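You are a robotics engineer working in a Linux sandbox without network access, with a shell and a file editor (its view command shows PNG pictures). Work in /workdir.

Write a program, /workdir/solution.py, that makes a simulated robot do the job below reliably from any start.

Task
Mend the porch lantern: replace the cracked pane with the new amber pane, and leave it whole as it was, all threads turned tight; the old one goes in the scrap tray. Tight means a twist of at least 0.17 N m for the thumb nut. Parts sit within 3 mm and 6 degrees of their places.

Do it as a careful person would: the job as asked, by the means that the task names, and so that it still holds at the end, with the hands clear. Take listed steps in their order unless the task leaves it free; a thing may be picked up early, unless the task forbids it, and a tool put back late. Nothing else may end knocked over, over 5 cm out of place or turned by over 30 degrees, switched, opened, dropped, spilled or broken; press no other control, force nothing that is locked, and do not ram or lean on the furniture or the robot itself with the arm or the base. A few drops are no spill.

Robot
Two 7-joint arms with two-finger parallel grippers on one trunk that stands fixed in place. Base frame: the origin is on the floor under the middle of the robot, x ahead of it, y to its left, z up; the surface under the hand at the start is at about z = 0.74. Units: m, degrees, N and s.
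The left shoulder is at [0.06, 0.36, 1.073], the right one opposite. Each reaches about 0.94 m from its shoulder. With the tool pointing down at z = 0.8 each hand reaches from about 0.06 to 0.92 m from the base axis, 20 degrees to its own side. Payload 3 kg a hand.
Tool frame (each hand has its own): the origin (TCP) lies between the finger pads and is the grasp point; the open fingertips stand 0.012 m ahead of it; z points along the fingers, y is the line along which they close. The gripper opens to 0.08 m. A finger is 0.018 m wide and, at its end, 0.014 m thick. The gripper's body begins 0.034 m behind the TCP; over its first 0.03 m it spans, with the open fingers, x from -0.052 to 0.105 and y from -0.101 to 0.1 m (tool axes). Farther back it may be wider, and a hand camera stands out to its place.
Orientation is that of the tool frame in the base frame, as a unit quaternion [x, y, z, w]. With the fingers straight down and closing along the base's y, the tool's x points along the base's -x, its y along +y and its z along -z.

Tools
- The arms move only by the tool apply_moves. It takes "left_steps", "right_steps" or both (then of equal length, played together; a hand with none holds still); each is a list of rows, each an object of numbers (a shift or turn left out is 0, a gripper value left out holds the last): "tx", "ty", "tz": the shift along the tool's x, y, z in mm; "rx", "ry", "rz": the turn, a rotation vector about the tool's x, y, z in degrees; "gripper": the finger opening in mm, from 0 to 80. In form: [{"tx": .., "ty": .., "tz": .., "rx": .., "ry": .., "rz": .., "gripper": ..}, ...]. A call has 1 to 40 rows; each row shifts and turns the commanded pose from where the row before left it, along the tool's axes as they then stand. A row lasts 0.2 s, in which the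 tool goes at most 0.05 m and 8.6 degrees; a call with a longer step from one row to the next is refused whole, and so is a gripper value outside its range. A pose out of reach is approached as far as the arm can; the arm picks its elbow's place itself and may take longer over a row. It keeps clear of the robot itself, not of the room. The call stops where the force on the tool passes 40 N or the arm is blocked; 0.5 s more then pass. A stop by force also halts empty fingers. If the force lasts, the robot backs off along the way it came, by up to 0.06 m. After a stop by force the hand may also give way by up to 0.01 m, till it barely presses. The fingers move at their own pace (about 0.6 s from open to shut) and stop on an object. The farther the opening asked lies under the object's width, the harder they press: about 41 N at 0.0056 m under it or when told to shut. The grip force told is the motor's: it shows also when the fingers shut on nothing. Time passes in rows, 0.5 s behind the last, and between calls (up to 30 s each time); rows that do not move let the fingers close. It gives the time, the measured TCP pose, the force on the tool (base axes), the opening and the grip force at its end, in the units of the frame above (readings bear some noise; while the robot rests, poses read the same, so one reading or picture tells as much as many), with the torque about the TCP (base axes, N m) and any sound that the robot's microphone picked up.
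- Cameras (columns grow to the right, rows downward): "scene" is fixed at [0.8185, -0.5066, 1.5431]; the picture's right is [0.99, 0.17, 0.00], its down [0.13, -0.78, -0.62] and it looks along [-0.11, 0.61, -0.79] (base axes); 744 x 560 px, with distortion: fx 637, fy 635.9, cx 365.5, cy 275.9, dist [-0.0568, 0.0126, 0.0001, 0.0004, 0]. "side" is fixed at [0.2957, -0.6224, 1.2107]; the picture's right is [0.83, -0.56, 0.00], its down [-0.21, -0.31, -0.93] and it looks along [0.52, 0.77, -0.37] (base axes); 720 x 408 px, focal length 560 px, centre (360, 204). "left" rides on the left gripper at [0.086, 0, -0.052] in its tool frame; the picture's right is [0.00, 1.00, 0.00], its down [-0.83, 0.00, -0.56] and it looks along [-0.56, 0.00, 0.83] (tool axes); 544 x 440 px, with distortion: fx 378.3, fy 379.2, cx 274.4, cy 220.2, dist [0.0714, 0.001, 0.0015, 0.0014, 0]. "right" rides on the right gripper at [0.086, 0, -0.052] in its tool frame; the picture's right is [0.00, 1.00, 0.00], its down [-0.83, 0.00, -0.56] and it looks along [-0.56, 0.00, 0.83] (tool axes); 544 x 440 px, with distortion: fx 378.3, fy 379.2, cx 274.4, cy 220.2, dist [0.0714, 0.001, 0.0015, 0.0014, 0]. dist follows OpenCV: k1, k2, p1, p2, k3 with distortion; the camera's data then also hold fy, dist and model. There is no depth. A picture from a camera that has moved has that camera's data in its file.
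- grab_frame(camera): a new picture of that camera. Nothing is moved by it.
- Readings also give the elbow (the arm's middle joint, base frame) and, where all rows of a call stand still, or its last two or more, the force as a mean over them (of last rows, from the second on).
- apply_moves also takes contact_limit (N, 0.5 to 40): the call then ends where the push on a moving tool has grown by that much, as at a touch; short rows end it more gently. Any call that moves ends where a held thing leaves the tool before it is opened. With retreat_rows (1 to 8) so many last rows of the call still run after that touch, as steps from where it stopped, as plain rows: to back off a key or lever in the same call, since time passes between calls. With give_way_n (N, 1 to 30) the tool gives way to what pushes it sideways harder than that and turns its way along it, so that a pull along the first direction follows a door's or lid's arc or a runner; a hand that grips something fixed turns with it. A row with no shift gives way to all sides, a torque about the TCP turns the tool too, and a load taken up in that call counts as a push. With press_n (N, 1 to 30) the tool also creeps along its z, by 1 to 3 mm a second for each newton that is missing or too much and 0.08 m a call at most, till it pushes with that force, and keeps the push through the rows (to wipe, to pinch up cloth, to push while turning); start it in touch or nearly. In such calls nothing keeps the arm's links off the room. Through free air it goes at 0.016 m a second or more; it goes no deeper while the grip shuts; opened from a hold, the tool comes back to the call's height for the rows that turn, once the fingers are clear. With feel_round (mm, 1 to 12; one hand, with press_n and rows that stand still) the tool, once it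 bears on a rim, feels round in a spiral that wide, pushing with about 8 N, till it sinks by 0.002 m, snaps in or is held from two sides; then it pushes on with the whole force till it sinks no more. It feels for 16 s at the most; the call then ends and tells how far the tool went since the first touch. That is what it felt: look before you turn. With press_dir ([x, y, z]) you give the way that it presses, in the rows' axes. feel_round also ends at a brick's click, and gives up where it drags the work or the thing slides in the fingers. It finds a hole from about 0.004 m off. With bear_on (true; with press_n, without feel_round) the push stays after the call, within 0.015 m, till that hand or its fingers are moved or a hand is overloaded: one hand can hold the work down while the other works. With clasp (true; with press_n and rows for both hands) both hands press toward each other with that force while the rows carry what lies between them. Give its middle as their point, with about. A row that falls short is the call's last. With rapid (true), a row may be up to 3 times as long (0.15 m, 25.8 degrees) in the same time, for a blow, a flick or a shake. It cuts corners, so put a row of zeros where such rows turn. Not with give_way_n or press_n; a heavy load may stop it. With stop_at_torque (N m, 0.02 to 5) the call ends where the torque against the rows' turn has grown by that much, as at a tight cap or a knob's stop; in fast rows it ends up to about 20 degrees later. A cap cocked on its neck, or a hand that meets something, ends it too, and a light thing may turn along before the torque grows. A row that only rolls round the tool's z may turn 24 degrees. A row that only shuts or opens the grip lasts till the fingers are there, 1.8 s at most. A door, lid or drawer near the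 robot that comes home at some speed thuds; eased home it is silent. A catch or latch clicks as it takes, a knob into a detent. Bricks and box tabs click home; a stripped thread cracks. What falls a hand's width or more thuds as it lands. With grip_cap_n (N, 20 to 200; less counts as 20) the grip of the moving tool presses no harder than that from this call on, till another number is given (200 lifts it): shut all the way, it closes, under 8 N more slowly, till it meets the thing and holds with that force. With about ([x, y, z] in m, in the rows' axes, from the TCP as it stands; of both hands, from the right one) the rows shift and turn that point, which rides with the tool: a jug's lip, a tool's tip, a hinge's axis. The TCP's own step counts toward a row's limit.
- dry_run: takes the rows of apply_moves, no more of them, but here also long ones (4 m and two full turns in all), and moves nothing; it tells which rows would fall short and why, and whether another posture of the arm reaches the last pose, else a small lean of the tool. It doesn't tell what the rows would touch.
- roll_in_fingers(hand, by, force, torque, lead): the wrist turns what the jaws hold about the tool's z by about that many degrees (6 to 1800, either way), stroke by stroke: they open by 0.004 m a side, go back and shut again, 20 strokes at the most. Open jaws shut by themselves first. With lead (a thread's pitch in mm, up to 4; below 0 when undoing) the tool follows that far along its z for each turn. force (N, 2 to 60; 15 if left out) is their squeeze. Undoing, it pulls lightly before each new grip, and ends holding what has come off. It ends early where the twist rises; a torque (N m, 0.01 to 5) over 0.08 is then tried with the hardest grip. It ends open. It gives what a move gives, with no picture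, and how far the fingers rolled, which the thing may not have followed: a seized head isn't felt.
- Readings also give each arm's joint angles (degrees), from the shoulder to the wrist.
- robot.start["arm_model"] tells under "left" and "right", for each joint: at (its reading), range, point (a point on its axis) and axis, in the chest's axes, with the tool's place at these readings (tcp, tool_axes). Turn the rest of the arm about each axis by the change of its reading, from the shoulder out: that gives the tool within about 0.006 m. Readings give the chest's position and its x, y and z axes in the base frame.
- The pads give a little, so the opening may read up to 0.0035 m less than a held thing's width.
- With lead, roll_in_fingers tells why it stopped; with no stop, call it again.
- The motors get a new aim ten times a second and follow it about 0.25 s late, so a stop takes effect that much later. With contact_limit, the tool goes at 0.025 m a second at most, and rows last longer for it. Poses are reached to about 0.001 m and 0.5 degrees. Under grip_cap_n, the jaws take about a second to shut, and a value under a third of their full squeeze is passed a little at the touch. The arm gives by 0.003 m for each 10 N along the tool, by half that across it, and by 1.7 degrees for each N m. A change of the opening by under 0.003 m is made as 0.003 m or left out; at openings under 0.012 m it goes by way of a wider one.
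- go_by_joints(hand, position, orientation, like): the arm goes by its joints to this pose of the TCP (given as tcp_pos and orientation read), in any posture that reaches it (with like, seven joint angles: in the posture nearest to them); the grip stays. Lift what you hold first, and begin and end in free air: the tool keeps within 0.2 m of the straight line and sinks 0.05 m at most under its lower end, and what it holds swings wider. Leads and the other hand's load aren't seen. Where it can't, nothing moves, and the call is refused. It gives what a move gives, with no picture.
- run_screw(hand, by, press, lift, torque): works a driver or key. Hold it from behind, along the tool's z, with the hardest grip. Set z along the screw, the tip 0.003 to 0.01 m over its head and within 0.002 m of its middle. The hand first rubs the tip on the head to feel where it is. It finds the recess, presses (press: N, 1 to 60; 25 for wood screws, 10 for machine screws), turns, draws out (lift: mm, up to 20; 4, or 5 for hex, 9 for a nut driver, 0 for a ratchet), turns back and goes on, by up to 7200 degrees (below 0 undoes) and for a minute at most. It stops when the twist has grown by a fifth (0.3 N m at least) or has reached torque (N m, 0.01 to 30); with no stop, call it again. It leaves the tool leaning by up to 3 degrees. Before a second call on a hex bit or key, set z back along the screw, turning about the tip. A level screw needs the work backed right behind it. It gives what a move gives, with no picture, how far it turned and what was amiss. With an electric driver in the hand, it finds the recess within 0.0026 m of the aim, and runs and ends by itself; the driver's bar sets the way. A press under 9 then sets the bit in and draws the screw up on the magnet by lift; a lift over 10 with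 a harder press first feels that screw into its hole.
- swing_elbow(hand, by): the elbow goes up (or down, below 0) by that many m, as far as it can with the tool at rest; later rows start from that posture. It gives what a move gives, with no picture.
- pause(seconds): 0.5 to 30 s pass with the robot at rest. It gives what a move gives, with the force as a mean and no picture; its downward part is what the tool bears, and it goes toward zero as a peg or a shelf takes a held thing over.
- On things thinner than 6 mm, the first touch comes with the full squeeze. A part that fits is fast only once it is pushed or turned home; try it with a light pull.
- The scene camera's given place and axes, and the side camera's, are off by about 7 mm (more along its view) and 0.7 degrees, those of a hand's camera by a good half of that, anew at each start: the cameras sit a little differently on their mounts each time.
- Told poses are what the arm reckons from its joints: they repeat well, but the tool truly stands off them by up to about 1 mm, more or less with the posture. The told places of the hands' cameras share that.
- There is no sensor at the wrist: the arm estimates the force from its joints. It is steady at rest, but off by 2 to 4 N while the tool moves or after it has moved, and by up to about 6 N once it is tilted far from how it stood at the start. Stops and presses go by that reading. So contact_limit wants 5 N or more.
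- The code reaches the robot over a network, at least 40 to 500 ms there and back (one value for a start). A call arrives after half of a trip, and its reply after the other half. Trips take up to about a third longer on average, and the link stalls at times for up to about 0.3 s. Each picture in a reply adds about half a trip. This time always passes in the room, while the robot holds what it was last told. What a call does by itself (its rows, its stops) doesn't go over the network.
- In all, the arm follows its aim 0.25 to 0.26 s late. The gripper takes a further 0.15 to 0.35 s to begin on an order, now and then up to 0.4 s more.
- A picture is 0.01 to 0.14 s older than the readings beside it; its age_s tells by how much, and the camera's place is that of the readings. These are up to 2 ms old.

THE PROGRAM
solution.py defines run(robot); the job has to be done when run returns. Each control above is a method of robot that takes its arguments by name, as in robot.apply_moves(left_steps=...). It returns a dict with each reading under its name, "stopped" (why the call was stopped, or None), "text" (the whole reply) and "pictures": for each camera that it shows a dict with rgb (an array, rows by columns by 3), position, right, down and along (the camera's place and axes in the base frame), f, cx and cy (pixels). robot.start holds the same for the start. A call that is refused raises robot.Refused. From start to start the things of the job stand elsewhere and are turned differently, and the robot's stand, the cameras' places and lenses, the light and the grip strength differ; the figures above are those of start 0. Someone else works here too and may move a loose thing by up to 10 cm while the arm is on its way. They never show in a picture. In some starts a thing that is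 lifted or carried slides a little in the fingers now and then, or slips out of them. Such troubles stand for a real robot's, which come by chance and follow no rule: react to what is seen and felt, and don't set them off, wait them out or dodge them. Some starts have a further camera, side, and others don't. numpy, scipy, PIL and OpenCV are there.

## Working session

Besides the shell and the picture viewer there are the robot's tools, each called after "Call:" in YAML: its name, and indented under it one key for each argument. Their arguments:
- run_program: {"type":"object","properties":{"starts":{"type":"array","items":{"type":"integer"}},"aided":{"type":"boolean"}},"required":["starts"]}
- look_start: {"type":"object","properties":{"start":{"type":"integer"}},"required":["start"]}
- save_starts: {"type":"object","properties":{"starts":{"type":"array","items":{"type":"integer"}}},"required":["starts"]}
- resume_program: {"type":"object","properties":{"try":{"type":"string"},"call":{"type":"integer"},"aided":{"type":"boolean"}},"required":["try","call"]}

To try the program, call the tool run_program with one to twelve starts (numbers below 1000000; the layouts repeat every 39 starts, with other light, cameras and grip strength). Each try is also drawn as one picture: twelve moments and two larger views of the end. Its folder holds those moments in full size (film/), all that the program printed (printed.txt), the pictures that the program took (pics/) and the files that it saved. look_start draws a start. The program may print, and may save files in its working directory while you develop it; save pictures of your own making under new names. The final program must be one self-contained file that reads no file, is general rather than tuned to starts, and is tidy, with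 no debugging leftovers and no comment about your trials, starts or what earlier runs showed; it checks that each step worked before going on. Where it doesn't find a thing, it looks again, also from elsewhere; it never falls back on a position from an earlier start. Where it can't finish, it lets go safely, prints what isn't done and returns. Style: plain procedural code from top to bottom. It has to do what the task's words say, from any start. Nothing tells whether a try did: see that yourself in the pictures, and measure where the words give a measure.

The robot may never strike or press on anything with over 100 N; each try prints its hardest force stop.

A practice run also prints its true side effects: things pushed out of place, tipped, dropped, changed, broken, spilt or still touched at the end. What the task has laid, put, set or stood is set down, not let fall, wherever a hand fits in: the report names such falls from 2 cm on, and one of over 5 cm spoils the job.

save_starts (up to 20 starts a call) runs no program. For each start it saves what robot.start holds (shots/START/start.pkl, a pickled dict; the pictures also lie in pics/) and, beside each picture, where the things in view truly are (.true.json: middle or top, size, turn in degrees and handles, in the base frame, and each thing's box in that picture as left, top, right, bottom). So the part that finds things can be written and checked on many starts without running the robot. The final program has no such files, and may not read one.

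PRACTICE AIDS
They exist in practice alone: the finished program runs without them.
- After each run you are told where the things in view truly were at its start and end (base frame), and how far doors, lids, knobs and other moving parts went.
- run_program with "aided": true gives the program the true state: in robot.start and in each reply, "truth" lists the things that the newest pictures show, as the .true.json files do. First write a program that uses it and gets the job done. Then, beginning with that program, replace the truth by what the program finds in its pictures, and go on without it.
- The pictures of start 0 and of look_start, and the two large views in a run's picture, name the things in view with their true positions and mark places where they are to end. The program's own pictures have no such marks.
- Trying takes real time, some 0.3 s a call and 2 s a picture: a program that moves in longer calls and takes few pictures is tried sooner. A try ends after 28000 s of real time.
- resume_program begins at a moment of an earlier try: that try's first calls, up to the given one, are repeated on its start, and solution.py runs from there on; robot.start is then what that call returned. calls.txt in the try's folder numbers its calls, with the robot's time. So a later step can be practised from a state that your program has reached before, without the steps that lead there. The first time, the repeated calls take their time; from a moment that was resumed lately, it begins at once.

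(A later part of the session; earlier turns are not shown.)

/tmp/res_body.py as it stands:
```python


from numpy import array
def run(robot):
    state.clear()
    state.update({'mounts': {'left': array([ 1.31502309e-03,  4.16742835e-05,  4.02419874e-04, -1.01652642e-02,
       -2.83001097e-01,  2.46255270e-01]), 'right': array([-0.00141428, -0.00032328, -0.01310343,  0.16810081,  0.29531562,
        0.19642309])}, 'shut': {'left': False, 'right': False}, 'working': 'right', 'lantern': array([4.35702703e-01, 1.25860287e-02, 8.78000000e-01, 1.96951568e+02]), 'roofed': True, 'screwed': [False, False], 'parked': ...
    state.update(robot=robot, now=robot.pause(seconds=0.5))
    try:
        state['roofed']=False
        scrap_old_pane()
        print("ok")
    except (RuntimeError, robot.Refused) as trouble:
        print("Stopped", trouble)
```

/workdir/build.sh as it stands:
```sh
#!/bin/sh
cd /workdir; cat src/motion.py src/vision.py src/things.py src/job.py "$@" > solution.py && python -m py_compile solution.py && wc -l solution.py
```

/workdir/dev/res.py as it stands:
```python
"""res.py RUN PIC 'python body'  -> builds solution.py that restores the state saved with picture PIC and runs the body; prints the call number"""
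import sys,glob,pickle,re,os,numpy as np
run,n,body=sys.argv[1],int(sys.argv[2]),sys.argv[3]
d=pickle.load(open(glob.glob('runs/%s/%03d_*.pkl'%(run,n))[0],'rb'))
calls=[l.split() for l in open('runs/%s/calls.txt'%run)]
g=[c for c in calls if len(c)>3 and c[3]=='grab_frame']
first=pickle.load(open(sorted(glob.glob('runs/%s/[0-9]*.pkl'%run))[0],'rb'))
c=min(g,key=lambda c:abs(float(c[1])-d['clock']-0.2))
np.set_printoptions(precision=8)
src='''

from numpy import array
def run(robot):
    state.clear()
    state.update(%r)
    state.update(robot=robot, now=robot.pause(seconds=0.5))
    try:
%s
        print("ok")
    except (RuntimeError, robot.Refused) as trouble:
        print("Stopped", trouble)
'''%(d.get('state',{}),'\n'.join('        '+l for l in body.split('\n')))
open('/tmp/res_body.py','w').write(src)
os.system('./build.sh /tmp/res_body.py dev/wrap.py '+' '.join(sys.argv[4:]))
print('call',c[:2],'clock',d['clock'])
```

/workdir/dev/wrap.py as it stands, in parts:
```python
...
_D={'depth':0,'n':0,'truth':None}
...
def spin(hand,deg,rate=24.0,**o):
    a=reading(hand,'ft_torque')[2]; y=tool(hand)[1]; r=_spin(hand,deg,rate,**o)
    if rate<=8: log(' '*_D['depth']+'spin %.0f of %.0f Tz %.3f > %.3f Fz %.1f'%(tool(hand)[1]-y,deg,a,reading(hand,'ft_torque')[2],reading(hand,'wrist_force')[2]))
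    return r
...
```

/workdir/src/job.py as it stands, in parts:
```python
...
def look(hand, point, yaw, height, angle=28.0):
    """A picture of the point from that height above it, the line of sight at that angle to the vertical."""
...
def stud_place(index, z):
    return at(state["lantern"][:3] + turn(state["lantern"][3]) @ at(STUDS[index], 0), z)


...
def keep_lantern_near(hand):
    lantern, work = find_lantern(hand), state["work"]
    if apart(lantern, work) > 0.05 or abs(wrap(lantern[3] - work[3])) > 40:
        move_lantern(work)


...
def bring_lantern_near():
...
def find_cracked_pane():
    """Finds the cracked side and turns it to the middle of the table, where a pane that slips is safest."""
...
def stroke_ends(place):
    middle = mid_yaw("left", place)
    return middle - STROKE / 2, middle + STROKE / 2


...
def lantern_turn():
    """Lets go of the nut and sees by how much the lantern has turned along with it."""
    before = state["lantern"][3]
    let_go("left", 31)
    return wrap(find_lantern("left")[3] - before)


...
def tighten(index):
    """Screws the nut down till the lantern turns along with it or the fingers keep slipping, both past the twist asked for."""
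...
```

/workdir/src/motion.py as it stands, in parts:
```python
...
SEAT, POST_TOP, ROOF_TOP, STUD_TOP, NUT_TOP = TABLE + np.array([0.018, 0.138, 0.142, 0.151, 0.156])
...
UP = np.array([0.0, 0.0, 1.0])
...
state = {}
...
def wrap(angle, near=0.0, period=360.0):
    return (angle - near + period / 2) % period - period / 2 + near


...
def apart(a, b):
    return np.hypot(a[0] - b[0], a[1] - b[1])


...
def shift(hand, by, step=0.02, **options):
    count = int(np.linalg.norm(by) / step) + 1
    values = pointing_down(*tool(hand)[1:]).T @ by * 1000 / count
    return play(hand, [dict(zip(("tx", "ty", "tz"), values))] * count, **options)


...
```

```bash
cd /workdir && python dev/res.py 052_start46 106 "start = stroke_ends(stud_place(0, 0))[1]
def sweep(n, d):
    out = []
    for _ in range(n):
        _spin('left', d, 2)
        out.append(reading('left', 'ft_torque')[2])
    return np.array(out)
for press in (0.003, 0.0):
    p = grasp_nut_on_stud(0, NUT_TOP, start - 90)
    shift('left', -press * UP)
    f0 = reading('left', 'wrist_force')[2]
    a = sweep(15, -2)
    f1 = reading('left', 'wrist_force')[2]
    t = lantern_turn()
    settle('left', p + 0.03 * UP, start - 80)
    move('left', p + 0.03 * UP, start - 90)
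    b = sweep(15, -2)
    print('press', press, 'Fz', f0, f1, 'lantern turned', round(t, 1), '\\\\nheld', a, '\\\\nfree', b, '\\\\ndiff %.3f' % (a[3:].mean() - b[3:].mean()))"
```

```text
1617 solution.py
call ['683', '1214.5'] clock 1214.5
```

Call:
resume_program:
  try: "052_start46"
  call: 683
  aided: true

```text
start 46: the program ran to its end; ended at 1302 s after 95 calls; force stops 0; side effects: lantern frame was pushed out of place; picture: runs/054_start46/film.png
truly, at the start (base frame, m): amber pane middle [0.766, 0.242, 0.807], turned 3.0 degrees; amber pane middle [0.678, -0.001, 0.817], turned 0.0 degrees; amber pane middle [0.724, 0.045, 0.817], turned 90.0 degrees; amber pane middle [0.678, 0.091, 0.817], turned -180.0 degrees; lantern roof middle [0.678, 0.045, 0.905], turned -90.0 degrees; thumb nut middle [0.632, 0.091, 0.889], turned -90.0 degrees; thumb nut middle [0.724, -0.001, 0.889], turned -90.0 degrees; cracked pane middle [0.632, 0.045, 0.817], turned -90.0 degrees; scrap tray top [0.708, -0.19, 0.744], turned -90.0 degrees; scrap tray middle [0.708, -0.19, 0.752], turned -90.0 degrees; lantern frame middle [0.678, 0.045, 0.815], turned -90.0 degrees; pine blank middle [0.698, 0.333, 0.749], turned 0.0 degrees
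truly, at the end (base frame, m): amber pane middle [0.504, -0.04, 0.817], turned -174.0 degrees; amber pane middle [0.544, 0.011, 0.817], turned 96.0 degrees; amber pane middle [0.452, 0.001, 0.817], turned -84.0 degrees; lantern roof middle [0.498, 0.006, 0.905], turned 6.0 degrees; thumb nut middle [0.457, -0.045, 0.889], turned 167.0 degrees; thumb nut middle [0.539, 0.056, 0.889], turned 129.0 degrees; cracked pane middle [0.725, -0.191, 0.745], turned 90.0 degrees; scrap tray top [0.708, -0.19, 0.744], turned -90.0 degrees; lantern frame middle [0.498, 0.006, 0.815], turned 6.0 degrees; scrap tray middle [0.708, -0.19, 0.752], turned -90.0 degrees
press 0.003 Fz 2.5 5.9 lantern turned -21.7 \nheld [0.49 0.57 0.37 0.26 0.2  0.36 0.13 0.18 0.12 0.22 0.16 0.1  0.24 0.11
 0.23] \nfree [-0.03  0.04  0.04  0.06  0.11  0.07  0.07  0.05 -0.03 -0.04 -0.07 -0.08
 -0.05 -0.06 -0.15] \ndiff 0.203
press 0.0 Fz -1.6 1.0 lantern turned -16.0 \nheld [0.17 0.18 0.13 0.12 0.03 0.17 0.2  0.1  0.04 0.08 0.02 0.1  0.03 0.04
 0.02] \nfree [ 0.05  0.06  0.05  0.01  0.02  0.03  0.03  0.01 -0.02  0.    0.01  0.01
 -0.01 -0.04 -0.04] \ndiff 0.078
ok
clock 1302.0 pics 4 cpu 3
```

```bash
cd /workdir && for f in e7 e8; do echo "--- $f"; cat dev/$f.py | cut -c1-170 | head -60; done; grep -n -i -B2 -A22 'def tighten' dev/job_aided.py | cut -c1-170; for r in runs/00[3-9]* runs/01[0-3]*; do echo $r $(wc -c < $r/printed.txt) $(grep -c -i -E 'tz|torque|tq' $r/printed.txt); done
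```

```text
--- e7
def nut(tag):
    r=S['robot'].grab_frame(camera='left'); q=S['r']; p,R=pose('left')
    n=min(truth(r,'thumb nut'),key=lambda t:np.linalg.norm(t['centre']-p)); ro=truth(r,'lantern roof')[0]
    yaw=np.degrees(np.arctan2(-R[1,0],-R[0,0])); cy=np.degrees(np.arctan2(-CMD['left'][1][1,0],-CMD['left'][1][0,0]))
    print(f"{tag} cmd {cy:.1f} lag {yaw-cy:.1f} nut {n['yaw']-ro['yaw']:.0f} roof {ro['yaw']:.0f} Tz {q['left_ft_torque'][2]} Fz {q['left_wrist_force'][2]} w {q['left_gri
def run(robot):
    init(robot)
    h='left'
    move('right',[0.5,-0.35,1.15],down(0))
    move(h,[0.678,0.045,0.99],down(0),grip=50)
    move(h,[0.678,0.045,0.916],step=0.02)
    grip(h,0); shift(h,[0,0,0.007],step=0.004); shift(h,[-0.2,0,0],step=0.02); shift(h,[0,0,-0.0075],step=0.004)
    grip(h,50); shift(h,[0,0,0.06])
    r=robot.grab_frame(camera=h)
    n=np.array(sorted(t['centre'] for t in truth(r,'thumb nut'))[0])
    move(h,[n[0],n[1],0.96],down(-90),grip=34)
    move(h,[n[0],n[1],0.8995],step=0.02)
    grip(h,0); shift(h,[0,0,-0.008],step=0.003); nut('pressed')
    for i in range(8): spin(h,3); nut('undo')
    spin(h,66,rate=8); nut('undone')
    spin(h,-60,rate=8); nut('back')
    for i in range(22): spin(h,-3); nut('do')
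    spin(h,100,rate=8); nut('undone')
    r=spin(h,-140,rate=4,stop_at_torque=0.25); print(r['stopped']); nut('torque stop')
--- e8
def nut(tag):
    r=S['robot'].grab_frame(camera='left'); q=S['r']; p,R=pose('left')
    n=min(truth(r,'thumb nut'),key=lambda t:np.linalg.norm(t['centre']-p)); ro=truth(r,'lantern roof')[0]
    yaw=np.degrees(np.arctan2(-R[1,0],-R[0,0])); cy=np.degrees(np.arctan2(-CMD['left'][1][1,0],-CMD['left'][1][0,0]))
    print(f"{tag} cmd {cy:.1f} lag {yaw-cy:.1f} nut {n['yaw']-ro['yaw']:.0f} roof {ro['yaw']:.0f} Tz {q['left_ft_torque'][2]} Fz {q['left_wrist_force'][2]} w {q['left_gri
def run(robot):
    init(robot)
    h='left'
    move('right',[0.5,-0.35,1.15],down(0))
    move(h,[0.678,0.045,0.99],down(0),grip=50)
    move(h,[0.678,0.045,0.916],step=0.02)
    grip(h,0); shift(h,[0,0,0.007],step=0.004); shift(h,[-0.2,0,0],step=0.02); st(h,'carry'); shift(h,[0,0,-0.0075],step=0.004)
    grip(h,50); st(h,'free'); shift(h,[0,0,0.06])
    def tonut(yaw):
        r=robot.grab_frame(camera=h)
        n=np.array(sorted(t['centre'] for t in truth(r,'thumb nut'))[0])
        move(h,[n[0],n[1],0.93],down(yaw),grip=34)
        move(h,[n[0],n[1],0.9],step=0.02)
    def loosen():
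        grip(h,0); shift(h,[0,0,-0.009],step=0.005); spin(h,90,rate=8); nut('loosened'); shift(h,[0,0,0.009],step=0.005); grip(h,34)
    tonut(-105); loosen()
    for lim in (0.15,0.25,0.35,0.5):
        tonut(-15); grip(h,0); shift(h,[0,0,-0.010],step=0.005); nut('pressed')
        r=spin(h,-120,rate=3,stop_at_torque=lim); nut('lim %s'%lim); grip(h,34); shift(h,[0,0,0.02])
    for tq in (0.12,0.17,0.25):
        tonut(-105); loosen(); tonut(-45)
        r=note(robot.roll_in_fingers(hand=h,by=200,lead=1.0,torque=tq)); CMD[h]=pose(h)
        print([l for l in r['text'].split('\n') if not l.startswith(('left','right','chest','clock'))]); nut('roll %s'%tq); shift(h,[0,0,0.02])
    tonut(-90); grip(h,0); st(h,'gripped')
    for F in (0,0.008):
        shift(h,[0,0,-F],step=0.005)
        for d in (1,-1,1,-1):
            shift(h,[-d*0.012*0.707,d*0.012*0.707,0],step=0.003); st(h,'drag')
runs/003_start1 5126 7
runs/004_start1 11173 2
runs/005_start1 1936 9
runs/006_start1 3395 21
runs/007_start1 2018 12
runs/008_start1 3357 21
runs/009_start1 422 0
runs/009_start2 420 0
runs/009_start3 416 0
runs/009_start4 578 0
runs/010_start5 2430 37
runs/011_start5 3418 35
runs/012_start1 5994 0
runs/013_start2 3550 0
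```

```bash
cd /workdir && ls runs | head -12; cut -c1-190 runs/006_start1/printed.txt | head -50; echo ----; cut -c1-330 runs/007_start1/printed.txt | head -40
```

```text
003_start1
004_start1
005_start1
006_start1
007_start1
008_start1
009_start1
009_start2
009_start3
009_start4
010_start5
011_start5
knob t5.9 p[0.6782, 0.0447, 0.9166] d[ 0.2 -0.3  0.6] yaw 0.1 F[-1.6, -0.3, 0.1] Tz0.03 w0.0502 g0.1 j7 30.6
gripped t7.9 p[0.6778, 0.0451, 0.9164] d[-0.2  0.1  0.4] yaw 0.1 F[-1.5, 0.3, -0.1] Tz0.09 w0.033 g38.4 j7 30.6
lift t9.7 p[0.6776, 0.0455, 0.9194] d[-0.4  0.5 -2.6] yaw 0.1 F[-0.8, -0.8, -9.2] Tz-0.03 w0.033 g38.1 j7 30.6
    roof[0.678, 0.045, 0.909]y-90t0
carried t14.9 p[0.4774, 0.0457, 0.9222] d[-0.6  0.7  0.2] yaw -0.0 F[-0.5, 0.5, -7.8] Tz0.0 w0.033 g37.9 j7 39.2
    roof[0.478, 0.046, 0.911]y-90t0
down t16.6 p[0.4783, 0.0452, 0.9164] d[0.3 0.2 0.9] yaw -0.0 F[-1.2, 0.4, -6.8] Tz0.18 w0.033 g37.7 j7 39.4
    roof[0.478, 0.045, 0.905]y-90t0 nut[0.432, 0.091, 0.889]y-90t0 nut[0.524, -0.001, 0.889]y-90t0
at nut t25.6 p[0.432, 0.0914, 0.9] d[0.  0.4 0.5] yaw 144.3 F[-1.8, 0.3, 0.2] Tz-0.05 w0.034 g0.1 j7 -180.2
press t28.1 p[0.432, 0.0913, 0.8998] d[0.  0.3 4.8] yaw 144.3 F[-4.4, 2.4, 9.5] Tz-0.04 w0.0228 g38.2 j7 -180.1
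broke t30.1 p[0.4321, 0.0909, 0.8999] d[ 0.1 -0.1  4.9] yaw -168.2 F[-4.7, 3.0, 9.7] Tz-0.02 w0.0228 g38.2 j7 -132.0
stroke0 t34.3 p[0.4316, 0.0917, 0.9003] d[-0.4  0.7  0.2] yaw 71.9 F[-1.7, 1.1, -1.0] Tz-0.03 w0.0228 g38.0 j7 108.2
    nut[0.431, 0.091, 0.89]y-163t0 nut[0.524, 0.0, 0.889]y-90t0
stroke1 t44.4 p[0.4321, 0.0914, 0.9012] d[0.1 0.4 0.3] yaw 72.2 F[-1.1, 0.2, -0.7] Tz0.18 w0.0228 g38.3 j7 108.5
    nut[0.432, 0.092, 0.891]y125t0 nut[0.524, 0.0, 0.889]y-90t0
stroke2 t54.8 p[0.4319, 0.0911, 0.9021] d[-0.1  0.1  0.4] yaw 71.9 F[-3.2, -1.1, -1.4] Tz0.1 w0.0215 g38.1 j7 108.3
    nut[0.432, 0.092, 0.891]y51t0 nut[0.524, 0.0, 0.889]y-90t0
stroke3 t64.9 p[0.4319, 0.0912, 0.9028] d[-0.1  0.2  0.3] yaw 72.0 F[-1.9, 0.7, -2.0] Tz0.09 w0.0231 g38.2 j7 108.7
    nut[0.432, 0.092, 0.892]y-21t0 nut[0.524, 0.0, 0.889]y-90t0
stroke4 t75.0 p[0.4317, 0.0915, 0.9042] d[-0.3  0.5  0.9] yaw 71.9 F[0.0, 1.3, -1.5] Tz0.02 w0.0221 g38.0 j7 108.6
    nut[0.432, 0.091, 0.893]y-93t0 nut[0.524, 0.0, 0.889]y-90t0
stroke5 t85.2 p[0.4319, 0.0913, 0.9042] d[-0.1  0.3  0.1] yaw 72.0 F[-2.3, -0.3, -1.3] Tz0.09 w0.0224 g37.8 j7 108.2
    nut[0.432, 0.092, 0.894]y-166t0 nut[0.524, 0.0, 0.889]y-90t0
stroke6 t95.1 p[0.432, 0.0914, 0.9054] d[0.  0.4 0.5] yaw 72.3 F[-0.7, 0.4, -0.7] Tz0.02 w0.0228 g38.0 j7 108.4
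    nut[0.432, 0.092, 0.895]y122t0 nut[0.524, 0.0, 0.889]y-90t0
stroke7 t105.0 p[0.432, 0.0915, 0.9065] d[0.  0.5 0.8] yaw 71.9 F[-1.5, -0.3, -1.0] Tz-0.06 w0.0215 g37.6 j7 108.2
    nut[0.432, 0.092, 0.896]y50t0 nut[0.524, 0.0, 0.889]y-90t0
stroke8 t115.2 p[0.4322, 0.0915, 0.9067] d[0.2 0.5 0.2] yaw 72.0 F[-2.4, 0.3, -1.2] Tz0.02 w0.0228 g37.7 j7 108.3
    nut[0.432, 0.092, 0.896]y-22t0 nut[0.524, 0.0, 0.889]y-90t0
stroke9 t125.3 p[0.432, 0.0918, 0.9077] d[0.  0.8 0.4] yaw 72.2 F[0.0, -0.2, -0.3] Tz0.16 w0.0224 g37.8 j7 108.3
    nut[0.432, 0.092, 0.896]y-94t0 nut[0.524, 0.0, 0.889]y-90t0
stroke10 t135.4 p[0.4319, 0.0918, 0.9086] d[-0.1  0.8  0.5] yaw 72.2 F[-2.8, -0.6, -2.8] Tz0.17 w0.0221 g38.5 j7 108.4
    nut[0.432, 0.092, 0.895]y-166t0 nut[0.524, 0.0, 0.889]y-90t0
stroke11 t145.3 p[0.4317, 0.0915, 0.9093] d[-0.3  0.5  0.4] yaw 72.0 F[-1.7, 0.7, -0.4] Tz0.16 w0.0228 g37.9 j7 108.2
    nut[0.432, 0.092, 0.895]y121t0 nut[0.524, 0.0, 0.889]y-90t0
stroke12 t155.3 p[0.4318, 0.0913, 0.9101] d[-0.2  0.3  0.4] yaw 72.0 F[-2.6, 1.2, -0.1] Tz0.07 w0.0211 g38.0 j7 108.3
    nut[0.432, 0.092, 0.896]y49t0 nut[0.524, 0.0, 0.889]y-90t0
----
start t160.6 p[0.4317, 0.0915, 0.9101] d[0. 0. 0.] yaw 143.6 F[-3.0, -1.3, -0.1] Tz0.1 w0.0343 g0.0 j7 -180.5
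grip t167.2 p[0.4322, 0.0913, 0.9053] d[ 0.2 -0.2 -0.2] yaw 47.8 F[-3.2, 1.2, 1.4] Tz0.06 w0.0231 g38.1 j7 84.4
lift t169.2 p[0.4321, 0.0915, 0.9252] d[ 0.1  0.  -0.3] yaw 47.9 F[-1.5, -1.3, -5.1] Tz0.06 w0.0228 g38.1 j7 83.5
STOPPED stopped in row 1 (left hand): the force on the tool changed by as much as was asked; the commanded pose now lies on the row's line, as far along as th
set t175.4 p[0.3992, 0.2204, 0.7573] d[0. 0. 0.] yaw 0.6 F[-2.6, 0.3, -0.2] Tz-0.03 w0.0228 g38.5 j7 23.4
    nut[0.399, 0.22, 0.747]y50t0 nut[0.524, 0.0, 0.889]y-90t0
at nut t188.4 p[0.5231, -0.0002, 0.8999] d[-0.9 -0.2  0.4] yaw 144.4 F[-2.3, 0.3, 0.2] Tz0.11 w0.034 g0.1 j7 -165.9
press t191.9 p[0.5233, -0.0004, 0.8998] d[-0.7 -0.4  4.8] yaw 144.4 F[-5.3, 3.6, 10.2] Tz0.15 w0.0228 g38.0 j7 -165.8
broke t193.9 p[0.5233, -0.0011, 0.8995] d[-0.7 -1.1  4.5] yaw -167.9 F[-5.3, 2.6, 10.2] Tz0.08 w0.0228 g38.5 j7 -121.1
lift t277.1 p[0.5235, -0.0014, 0.9457] d[-0.5 -1.4 -0.8] yaw 72.2 F[-1.3, 0.2, -2.4] Tz-0.02 w0.0231 g38.2 j7 107.0
    nut[0.399, 0.22, 0.747]y50t0 nut[0.523, -0.002, 0.935]y-19t0 roof[0.477, 0.045, 0.905]y-89t0
STOPPED stopped in row 1 (left hand): the force on the tool changed by as much as was asked; the commanded pose now lies on the row's line, as far along as th
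set t285.4 p[0.4604, 0.2195, 0.7571] d[0. 0. 0.] yaw -0.3 F[-1.0, 1.2, -0.4] Tz0.11 w0.0231 g38.2 j7 1.9
knob t292.9 p[0.4769, 0.0462, 0.9162] d[-1.1  0.2  0.2] yaw -0.2 F[-1.1, -0.4, -0.6] Tz0.1 w0.0502 g0.0 j7 34.5
lift t296.9 p[0.4771, 0.0462, 0.9362] d[-0.9  0.2  0.2] yaw -0.3 F[-0.9, 0.0, -4.1] Tz0.07 w0.033 g38.1 j7 35.1
STOPPED stopped in row 1 (left hand): the force on the tool changed by as much as was asked; the commanded pose now lies on the row's line, as far along as th
set t305.1 p[0.4286, 0.3508, 0.7785] d[0. 0. 0.] yaw -0.3 F[-2.2, -0.5, -5.1] Tz0.07 w0.033 g38.3 j7 -24.3
    roof[0.429, 0.35, 0.767]y-89t0
```

```bash
cd /workdir && cut -c1-120 runs/010_start5/printed.txt | head -40; echo ----; cut -c1-300 runs/011_start5/printed.txt | head -40
```

```text
pressed cmd -90.0 lag 0.2 nut 0 roof -90 Tz -0.06 Fz 20.6 w 0.023
undo cmd -87.0 lag 0.1 nut 3 roof -90 Tz -0.09 Fz 21.1 w 0.023
undo cmd -84.0 lag 0.0 nut 6 roof -90 Tz 0.03 Fz 20.2 w 0.023
undo cmd -81.0 lag 0.1 nut 9 roof -90 Tz -0.07 Fz 20.4 w 0.023
undo cmd -78.0 lag 0.2 nut 12 roof -90 Tz 0.06 Fz 20.6 w 0.023
undo cmd -75.0 lag 0.1 nut 15 roof -90 Tz -0.06 Fz 17.4 w 0.023
undo cmd -72.0 lag 0.2 nut 17 roof -90 Tz 0.03 Fz 17.6 w 0.023
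undo cmd -69.0 lag 0.3 nut 21 roof -90 Tz 0.0 Fz 16.1 w 0.023
undo cmd -66.0 lag 0.1 nut 23 roof -90 Tz -0.03 Fz 17.2 w 0.023
undone cmd -0.0 lag -0.1 nut 89 roof -90 Tz 0.03 Fz 17.1 w 0.023
back cmd -60.0 lag -0.0 nut 29 roof -90 Tz 0.05 Fz 17.2 w 0.023
do cmd -63.0 lag -0.0 nut 26 roof -90 Tz -0.07 Fz 15.9 w 0.023
do cmd -66.0 lag 0.1 nut 23 roof -90 Tz -0.13 Fz 16.6 w 0.023
do cmd -69.0 lag 0.2 nut 20 roof -90 Tz -0.2 Fz 16.4 w 0.023
do cmd -72.0 lag -0.0 nut 17 roof -90 Tz -0.02 Fz 16.0 w 0.023
do cmd -75.0 lag -0.0 nut 14 roof -90 Tz -0.16 Fz 16.8 w 0.023
do cmd -78.0 lag 0.3 nut 12 roof -90 Tz -0.03 Fz 14.4 w 0.023
do cmd -81.0 lag 0.1 nut 8 roof -90 Tz 0.1 Fz 14.3 w 0.023
do cmd -84.0 lag 0.2 nut 6 roof -90 Tz -0.11 Fz 13.9 w 0.023
do cmd -87.0 lag 0.2 nut 3 roof -90 Tz 0.11 Fz 13.8 w 0.023
do cmd -90.0 lag 0.2 nut 0 roof -90 Tz 0.07 Fz 14.4 w 0.023
do cmd -93.0 lag 0.2 nut -3 roof -90 Tz 0.16 Fz 13.6 w 0.023
do cmd -96.0 lag 0.3 nut -6 roof -90 Tz 0.1 Fz 13.6 w 0.023
do cmd -99.0 lag 0.4 nut -9 roof -90 Tz -0.06 Fz 13.6 w 0.023
do cmd -102.0 lag 0.1 nut -12 roof -90 Tz 0.08 Fz 14.7 w 0.023
do cmd -105.0 lag 0.6 nut -14 roof -90 Tz 0.0 Fz 15.7 w 0.023
do cmd -108.0 lag 0.2 nut -16 roof -90 Tz 0.15 Fz 13.7 w 0.023
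do cmd -111.0 lag 0.3 nut -16 roof -90 Tz 0.09 Fz 15.7 w 0.023
do cmd -114.0 lag 0.3 nut -16 roof -90 Tz -0.05 Fz 12.7 w 0.023
do cmd -117.0 lag 0.0 nut -16 roof -90 Tz 0.15 Fz 11.5 w 0.0227
do cmd -120.0 lag 0.5 nut -15 roof -91 Tz 0.16 Fz 9.3 w 0.0223
do cmd -123.0 lag 0.8 nut -15 roof -91 Tz 0.27 Fz 10.2 w 0.022
do cmd -126.0 lag 0.5 nut -16 roof -91 Tz 0.18 Fz 8.9 w 0.022
undone cmd -26.0 lag -0.2 nut 42 roof -47 Tz 0.1 Fz 10.2 w 0.0216
STOPPED stopped in row 16 (left hand): the torque grew by the amount asked; the commanded pose is now the measured one
stopped in row 16 (left hand): the torque grew by the amount asked; the commanded pose is now the measured one
torque stop cmd -84.5 lag 0.0 nut -5 roof -58 Tz -0.03 Fz 1.0 w 0.0216
----
carry t12.2 p[0.4787, 0.0451, 0.9228] d[ 0.7  0.1 -0.2] yaw 0.1 F[2.0, 0.9, -6.5] Tz-0.1 w0.0331 g36.0 j7 39.9
free t14.4 p[0.4785, 0.0452, 0.9158] d[0.5 0.2 0.3] yaw 0.1 F[1.7, -0.4, 1.8] Tz-0.01 w0.05 g0.0 j7 40.2
loosened cmd -15.0 lag -0.1 nut 94 roof -90 Tz -0.1 Fz 25.0 w 0.0216
pressed cmd -15.0 lag -0.1 nut 97 roof -90 Tz 0.02 Fz 23.2 w 0.0216
STOPPED stopped in row 35 (left hand): the torque grew by the amount asked; the commanded pose is now the measured one
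lim 0.15 cmd -116.1 lag 0.0 nut -4 roof -90 Tz -0.08 Fz 1.4 w 0.0216
pressed cmd -15.0 lag -0.2 nut 8 roof -90 Tz -0.02 Fz 18.4 w 0.0216
STOPPED stopped in row 8 (left hand): the torque grew by the amount asked; the commanded pose is now the measured one
lim 0.25 cmd -36.8 lag 0.0 nut -14 roof -90 Tz -0.06 Fz 1.9 w 0.0216
pressed cmd -15.0 lag -0.3 nut -14 roof -90 Tz 0.15 Fz 22.5 w 0.023
STOPPED stopped in row 16 (left hand): the torque grew by the amount asked; the commanded pose is now the measured one
lim 0.35 cmd -59.6 lag 0.0 nut -36 roof -90 Tz -0.1 Fz 2.1 w 0.0216
pressed cmd -15.0 lag 0.3 nut -36 roof -90 Tz 0.13 Fz 25.0 w 0.0216
lim 0.5 cmd -135.0 lag 1.0 nut 312 roof -143 Tz 0.36 Fz 14.7 w 0.0227
STOPPED stopped in row 1 (left hand): the force on the tool passed its limit at 40 N (the readings are from after the stop); the commanded pose is now the mea
loosened cmd -14.8 lag -1.4 nut -47 roof -68 Tz -0.84 Fz 22.4 w 0.0324
STOPPED the twist at the wrist rose to the torque asked for
['stops so far: 1, the hardest at 40 N', 'fingers rolled: 1.0', 'strokes: 2', 'stopped: the twist at the wrist rose to the torque asked for']
roll 0.12 cmd -46.0 lag 0.0 nut -47 roof -67 Tz -0.04 Fz 0.6 w 0.0349
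loosened cmd -15.0 lag -0.7 nut -44 roof 2 Tz -0.31 Fz 13.9 w 0.022
STOPPED the twist at the wrist rose to the torque asked for
['stops so far: 1, the hardest at 40 N', 'fingers rolled: 18.0', 'strokes: 2', 'stopped: the twist at the wrist rose to the torque asked for']
roll 0.17 cmd -62.7 lag 0.0 nut -43 roof 2 Tz -0.07 Fz 1.0 w 0.0367
loosened cmd -15.0 lag -0.1 nut 48 roof 3 Tz -0.02 Fz 18.9 w 0.0216
STOPPED the twist at the wrist rose to the torque asked for
['stops so far: 1, the hardest at 40 N', 'fingers rolled: 106.0', 'strokes: 3', 'stopped: the twist at the wrist rose to the torque asked for']
roll 0.25 cmd -103.6 lag 0.0 nut -23 roof -13 Tz -0.13 Fz 0.8 w 0.0367
gripped t183.3 p[0.3568, -0.0169, 0.8999] d[-0.2  0.1 -0.1] yaw -90.1 F[0.1, -0.7, 1.7] Tz-0.1 w0.0227 g35.8 j7 -35.8
drag t185.6 p[0.3485, -0.0089, 0.8998] d[-0.  -0.4 -0.2] yaw -90.3 F[3.4, -2.6, 1.0] Tz-0.16 w0.0227 g35.7 j7 -36.6
drag t187.0 p[0.3565, -0.0175, 0.8997] d[-0.5 -0.5 -0.3] yaw -90.0 F[-2.8, 0.5, 0.7] Tz-0.1 w0.0223 g35.3 j7 -35.7
drag t188.4 p[0.3491, -0.0089, 0.8999] d[ 0.6 -0.4 -0.1] yaw -90.3 F[3.1, -3.1, 1.5] Tz-0.25 w0.0223 g36.5 j7 -36.6
drag t189.8 p[0.3564, -0.0171, 0.8998] d[-0.6 -0.1 -0.2] yaw -90.1 F[-1.4, 1.8, 0.6] Tz-0.06 w0.022 g36.2 j7 -35.8
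drag t192.3 p[0.3517, -0.0119, 0.8993] d[ 3.2 -3.4  7.3] yaw -90.4 F[4.4, -6.2, 13.9] Tz-0.32 w0.022 g35.9 j7 -36.3
drag t193.7 p[0.3565, -0.0175, 0.8988] d[-0.5 -0.5  6.8] yaw -90.2 F[-7.2, 4.8, 17.1] Tz-0.17 w0.0216 g35.6 j7 -35.9
drag t195.2 p[0.3514, -0.0118, 0.8988] d[ 2.9 -3.3  6.8] yaw -90.3 F[4.5, -7.2, 13.1] Tz-0.2 w0.0216 g35.8 j7 -36.2
drag t196.6 p[0.3563, -0.0168, 0.8984] d[-0.7  0.2  6.4] yaw -90.0 F[-6.8, 4.6, 16.4] Tz0.04 w0.0216 g36.1 j7 -35.6
```

```bash
cd /workdir && cat > dev/t_tight.py <<'E'

def rel(index):
    look('left', state['lantern'], 0, 0.2)
    T=_D['truth']; n=min([t for t in T if t['name']=='thumb nut'],key=lambda t:apart(t['centre'],stud_place(index,0))); r=[t for t in T if t['name']=='lantern roof'][0]
    return wrap(n['yaw']-r['yaw'])
def tight_test():
    bring_lantern_near(); find_cracked_pane()
    _rn=run_nut; _g=grasp_nut_on_stud
    out=[]
    for k in range(4):
        index=k%2
        keep_lantern_near('left')
        start = stroke_ends(stud_place(index, 0))[0]
        for rate in (4,8,24):
            _g(index, NUT_TOP, start); shift("left", -0.003 * UP); spin("left", 100+17*k, rate)
            t=lantern_turn()
            if t<30: break
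        a=rel(index)
        globals()['run_nut']=lambda *a:None
        globals()['grasp_nut_on_stud']=lambda i,top,yaw:_g(i,NUT_TOP,yaw)
        ok=tighten(index)
        out.append('loosened(rate %d, lantern %.0f) to %.0f, tightened %s to %.0f'%(rate,t,a,ok,rel(index)))
    print('\n'.join(out))
def run(robot):
    state.clear()
    state.update(robot=robot, now=robot.start, mounts={}, shut={"left": False, "right": False}, working=None,
                 lantern=np.array([0.72, 0.05, POST_TOP, 0.0]), roofed=True, screwed=[True, True], parked=[])
    tight_test()
E
./build.sh dev/wrap.py dev/t_tight.py
```

```text
1614 solution.py
```

Call:
run_program:
  starts: [39,43,46,47]
  aided: true

```text
start 39: the program ran to its end; ended at 718 s after 451 calls; force stops 0; side effects: lantern frame was pushed out of place; picture: runs/055_start39/film.png
truly, at the start (base frame, m): amber pane middle [0.752, 0.181, 0.807], turned 36.0 degrees; amber pane middle [0.728, -0.001, 0.817], turned 0.0 degrees; amber pane middle [0.728, 0.091, 0.817], turned -180.0 degrees; lantern roof middle [0.728, 0.045, 0.905], turned -90.0 degrees; thumb nut middle [0.682, 0.091, 0.889], turned -90.0 degrees; thumb nut middle [0.774, -0.001, 0.889], turned -90.0 degrees; cracked pane middle [0.682, 0.045, 0.817], turned -90.0 degrees; scrap tray top [0.768, -0.101, 0.744], turned 95.0 degrees; scrap tray middle [0.768, -0.101, 0.752], turned 95.0 degrees; lantern frame middle [0.728, 0.045, 0.815], turned -90.0 degrees; pane stand middle [0.75, 0.184, 0.755], turned 36.0 degrees; lantern leaflet middle [0.993, -0.073, 0.873], turned -92.0 degrees; pine blank middle [0.748, 0.333, 0.749], turned 0.0 degrees
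truly, at the end (base frame, m): amber pane middle [0.752, 0.181, 0.807], turned 36.0 degrees; amber pane middle [0.49, 0.056, 0.817], turned 162.0 degrees; amber pane middle [0.432, 0.027, 0.817], turned -108.0 degrees; lantern roof middle [0.476, 0.012, 0.905], turned 72.0 degrees; thumb nut middle [0.505, -0.046, 0.889], turned 38.0 degrees; thumb nut middle [0.446, 0.07, 0.889], turned 41.0 degrees; cracked pane middle [0.52, -0.003, 0.817], turned 72.0 degrees; scrap tray top [0.768, -0.101, 0.744], turned 95.0 degrees; lantern frame middle [0.476, 0.012, 0.815], turned 72.0 degrees; scrap tray middle [0.768, -0.101, 0.752], turned 95.0 degrees; pane stand middle [0.75, 0.184, 0.755], turned 36.0 degrees
loosened(rate 4, lantern -0) to 100, tightened True to -27
loosened(rate 4, lantern -0) to 116, tightened True to -24
loosened(rate 4, lantern 0) to 96, tightened True to -34
loosened(rate 4, lantern 0) to 127, tightened True to -31

start 43: the program ran to its end; ended at 881 s after 449 calls; force stops 0; side effects: lantern frame was pushed out of place; picture: runs/055_start43/film.png
truly, at the start (base frame, m): amber pane middle [0.705, 0.166, 0.807], turned 18.0 degrees; amber pane middle [0.728, -0.001, 0.817], turned 0.0 degrees; amber pane middle [0.728, 0.091, 0.817], turned -180.0 degrees; lantern roof middle [0.728, 0.045, 0.905], turned -90.0 degrees; thumb nut middle [0.682, 0.091, 0.889], turned -90.0 degrees; thumb nut middle [0.774, -0.001, 0.889], turned -90.0 degrees; cracked pane middle [0.682, 0.045, 0.817], turned -90.0 degrees; scrap tray top [0.758, -0.19, 0.744], turned -90.0 degrees; scrap tray middle [0.758, -0.19, 0.752], turned -90.0 degrees; lantern frame middle [0.728, 0.045, 0.815], turned -90.0 degrees; pane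 stand middle [0.704, 0.169, 0.755], turned 18.0 degrees
truly, at the end (base frame, m): amber pane middle [0.705, 0.166, 0.807], turned 18.0 degrees; amber pane middle [0.439, 0.024, 0.817], turned -101.0 degrees; amber pane middle [0.476, -0.03, 0.817], turned -11.0 degrees; lantern roof middle [0.484, 0.015, 0.905], turned 79.0 degrees; thumb nut middle [0.52, -0.039, 0.889], turned 56.0 degrees; thumb nut middle [0.448, 0.069, 0.889], turned 55.0 degrees; cracked pane middle [0.529, 0.006, 0.817], turned 79.0 degrees; scrap tray top [0.758, -0.19, 0.744], turned -90.0 degrees; lantern frame middle [0.484, 0.015, 0.815], turned 79.0 degrees; pane stand middle [0.704, 0.169, 0.755], turned 18.0 degrees
loosened(rate 4, lantern -0) to 100, tightened True to -27
loosened(rate 4, lantern 0) to 116, tightened True to -24
loosened(rate 4, lantern 0) to 97, tightened True to -24
loosened(rate 4, lantern 0) to 126, tightened True to -24

start 46: the program ran to its end; ended at 728 s after 447 calls; force stops 0; side effects: lantern frame was pushed out of place; picture: runs/055_start46/film.png
truly, at the start (base frame, m): amber pane middle [0.766, 0.242, 0.807], turned 3.0 degrees; amber pane middle [0.678, -0.001, 0.817], turned 0.0 degrees; amber pane middle [0.724, 0.045, 0.817], turned 90.0 degrees; amber pane middle [0.678, 0.091, 0.817], turned -180.0 degrees; lantern roof middle [0.678, 0.045, 0.905], turned -90.0 degrees; thumb nut middle [0.632, 0.091, 0.889], turned -90.0 degrees; thumb nut middle [0.724, -0.001, 0.889], turned -90.0 degrees; cracked pane middle [0.632, 0.045, 0.817], turned -90.0 degrees; scrap tray top [0.708, -0.19, 0.744], turned -90.0 degrees; scrap tray middle [0.708, -0.19, 0.752], turned -90.0 degrees; lantern frame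 middle [0.678, 0.045, 0.815], turned -90.0 degrees; pine blank middle [0.698, 0.333, 0.749], turned 0.0 degrees
truly, at the end (base frame, m): amber pane middle [0.766, 0.242, 0.807], turned 3.0 degrees; amber pane middle [0.388, 0.028, 0.817], turned -104.0 degrees; amber pane middle [0.421, -0.029, 0.817], turned -14.0 degrees; lantern roof middle [0.433, 0.016, 0.905], turned 76.0 degrees; thumb nut middle [0.466, -0.04, 0.889], turned 42.0 degrees; thumb nut middle [0.4, 0.072, 0.889], turned 52.0 degrees; cracked pane middle [0.477, 0.004, 0.817], turned 76.0 degrees; scrap tray top [0.708, -0.19, 0.744], turned -90.0 degrees; lantern frame middle [0.433, 0.016, 0.815], turned 76.0 degrees
loosened(rate 4, lantern 0) to 101, tightened True to -27
loosened(rate 4, lantern -0) to 116, tightened True to -31
loosened(rate 4, lantern 0) to 92, tightened True to -33
loosened(rate 4, lantern -0) to 121, tightened True to -24

start 47: the program ran to its end; ended at 770 s after 473 calls; force stops 0; side effects: lantern frame was pushed out of place; picture: runs/055_start47/film.png
truly, at the start (base frame, m): amber pane middle [0.652, 0.191, 0.807], turned -16.0 degrees; amber pane middle [0.678, -0.051, 0.817], turned 0.0 degrees; amber pane middle [0.678, 0.041, 0.817], turned -180.0 degrees; lantern roof middle [0.678, -0.005, 0.905], turned -90.0 degrees; thumb nut middle [0.632, 0.041, 0.889], turned -90.0 degrees; thumb nut middle [0.724, -0.051, 0.889], turned -90.0 degrees; cracked pane middle [0.632, -0.005, 0.817], turned -90.0 degrees; scrap tray top [0.708, -0.24, 0.744], turned -90.0 degrees; pane stand middle [0.653, 0.194, 0.755], turned -16.0 degrees; pine blank middle [0.698, 0.283, 0.749], turned 0.0 degrees; aluminum fence middle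 [0.698, 0.367, 0.766], turned 0.0 degrees; lantern frame middle [0.678, -0.005, 0.815], turned -90.0 degrees; stop peg middle [0.658, 0.418, 0.767], turned -90.0 degrees; peg holder middle [0.698, 0.39, 0.75], turned -90.0 degrees; stop peg middle [0.738, 0.418, 0.767], turned -90.0 degrees; scrap tray middle [0.708, -0.24, 0.752], turned -90.0 degrees
truly, at the end (base frame, m): amber pane middle [0.652, 0.191, 0.807], turned -16.0 degrees; amber pane middle [0.386, -0.024, 0.817], turned -106.0 degrees; amber pane middle [0.417, -0.081, 0.817], turned -16.0 degrees; lantern roof middle [0.43, -0.036, 0.905], turned 74.0 degrees; thumb nut middle [0.461, -0.093, 0.889], turned 50.0 degrees; thumb nut middle [0.399, 0.021, 0.889], turned 49.0 degrees; cracked pane middle [0.474, -0.049, 0.817], turned 74.0 degrees; scrap tray top [0.708, -0.24, 0.744], turned -90.0 degrees; lantern frame middle [0.43, -0.036, 0.815], turned 74.0 degrees; pane stand middle [0.653, 0.194, 0.755], turned -16.0 degrees
loosened(rate 4, lantern 0) to 101, tightened True to -32
loosened(rate 4, lantern -0) to 114, tightened True to -22
loosened(rate 4, lantern 7) to 80, tightened True to -24
loosened(rate 4, lantern 0) to 119, tightened True to -25
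```

```bash
cd /workdir && ./build.sh dev/wrap.py; df -h /workdir | tail -1; du -sh runs
```

```text
1586 solution.py
/dev/vda        252G   11G   71G  13% /
8.7G	runs
```

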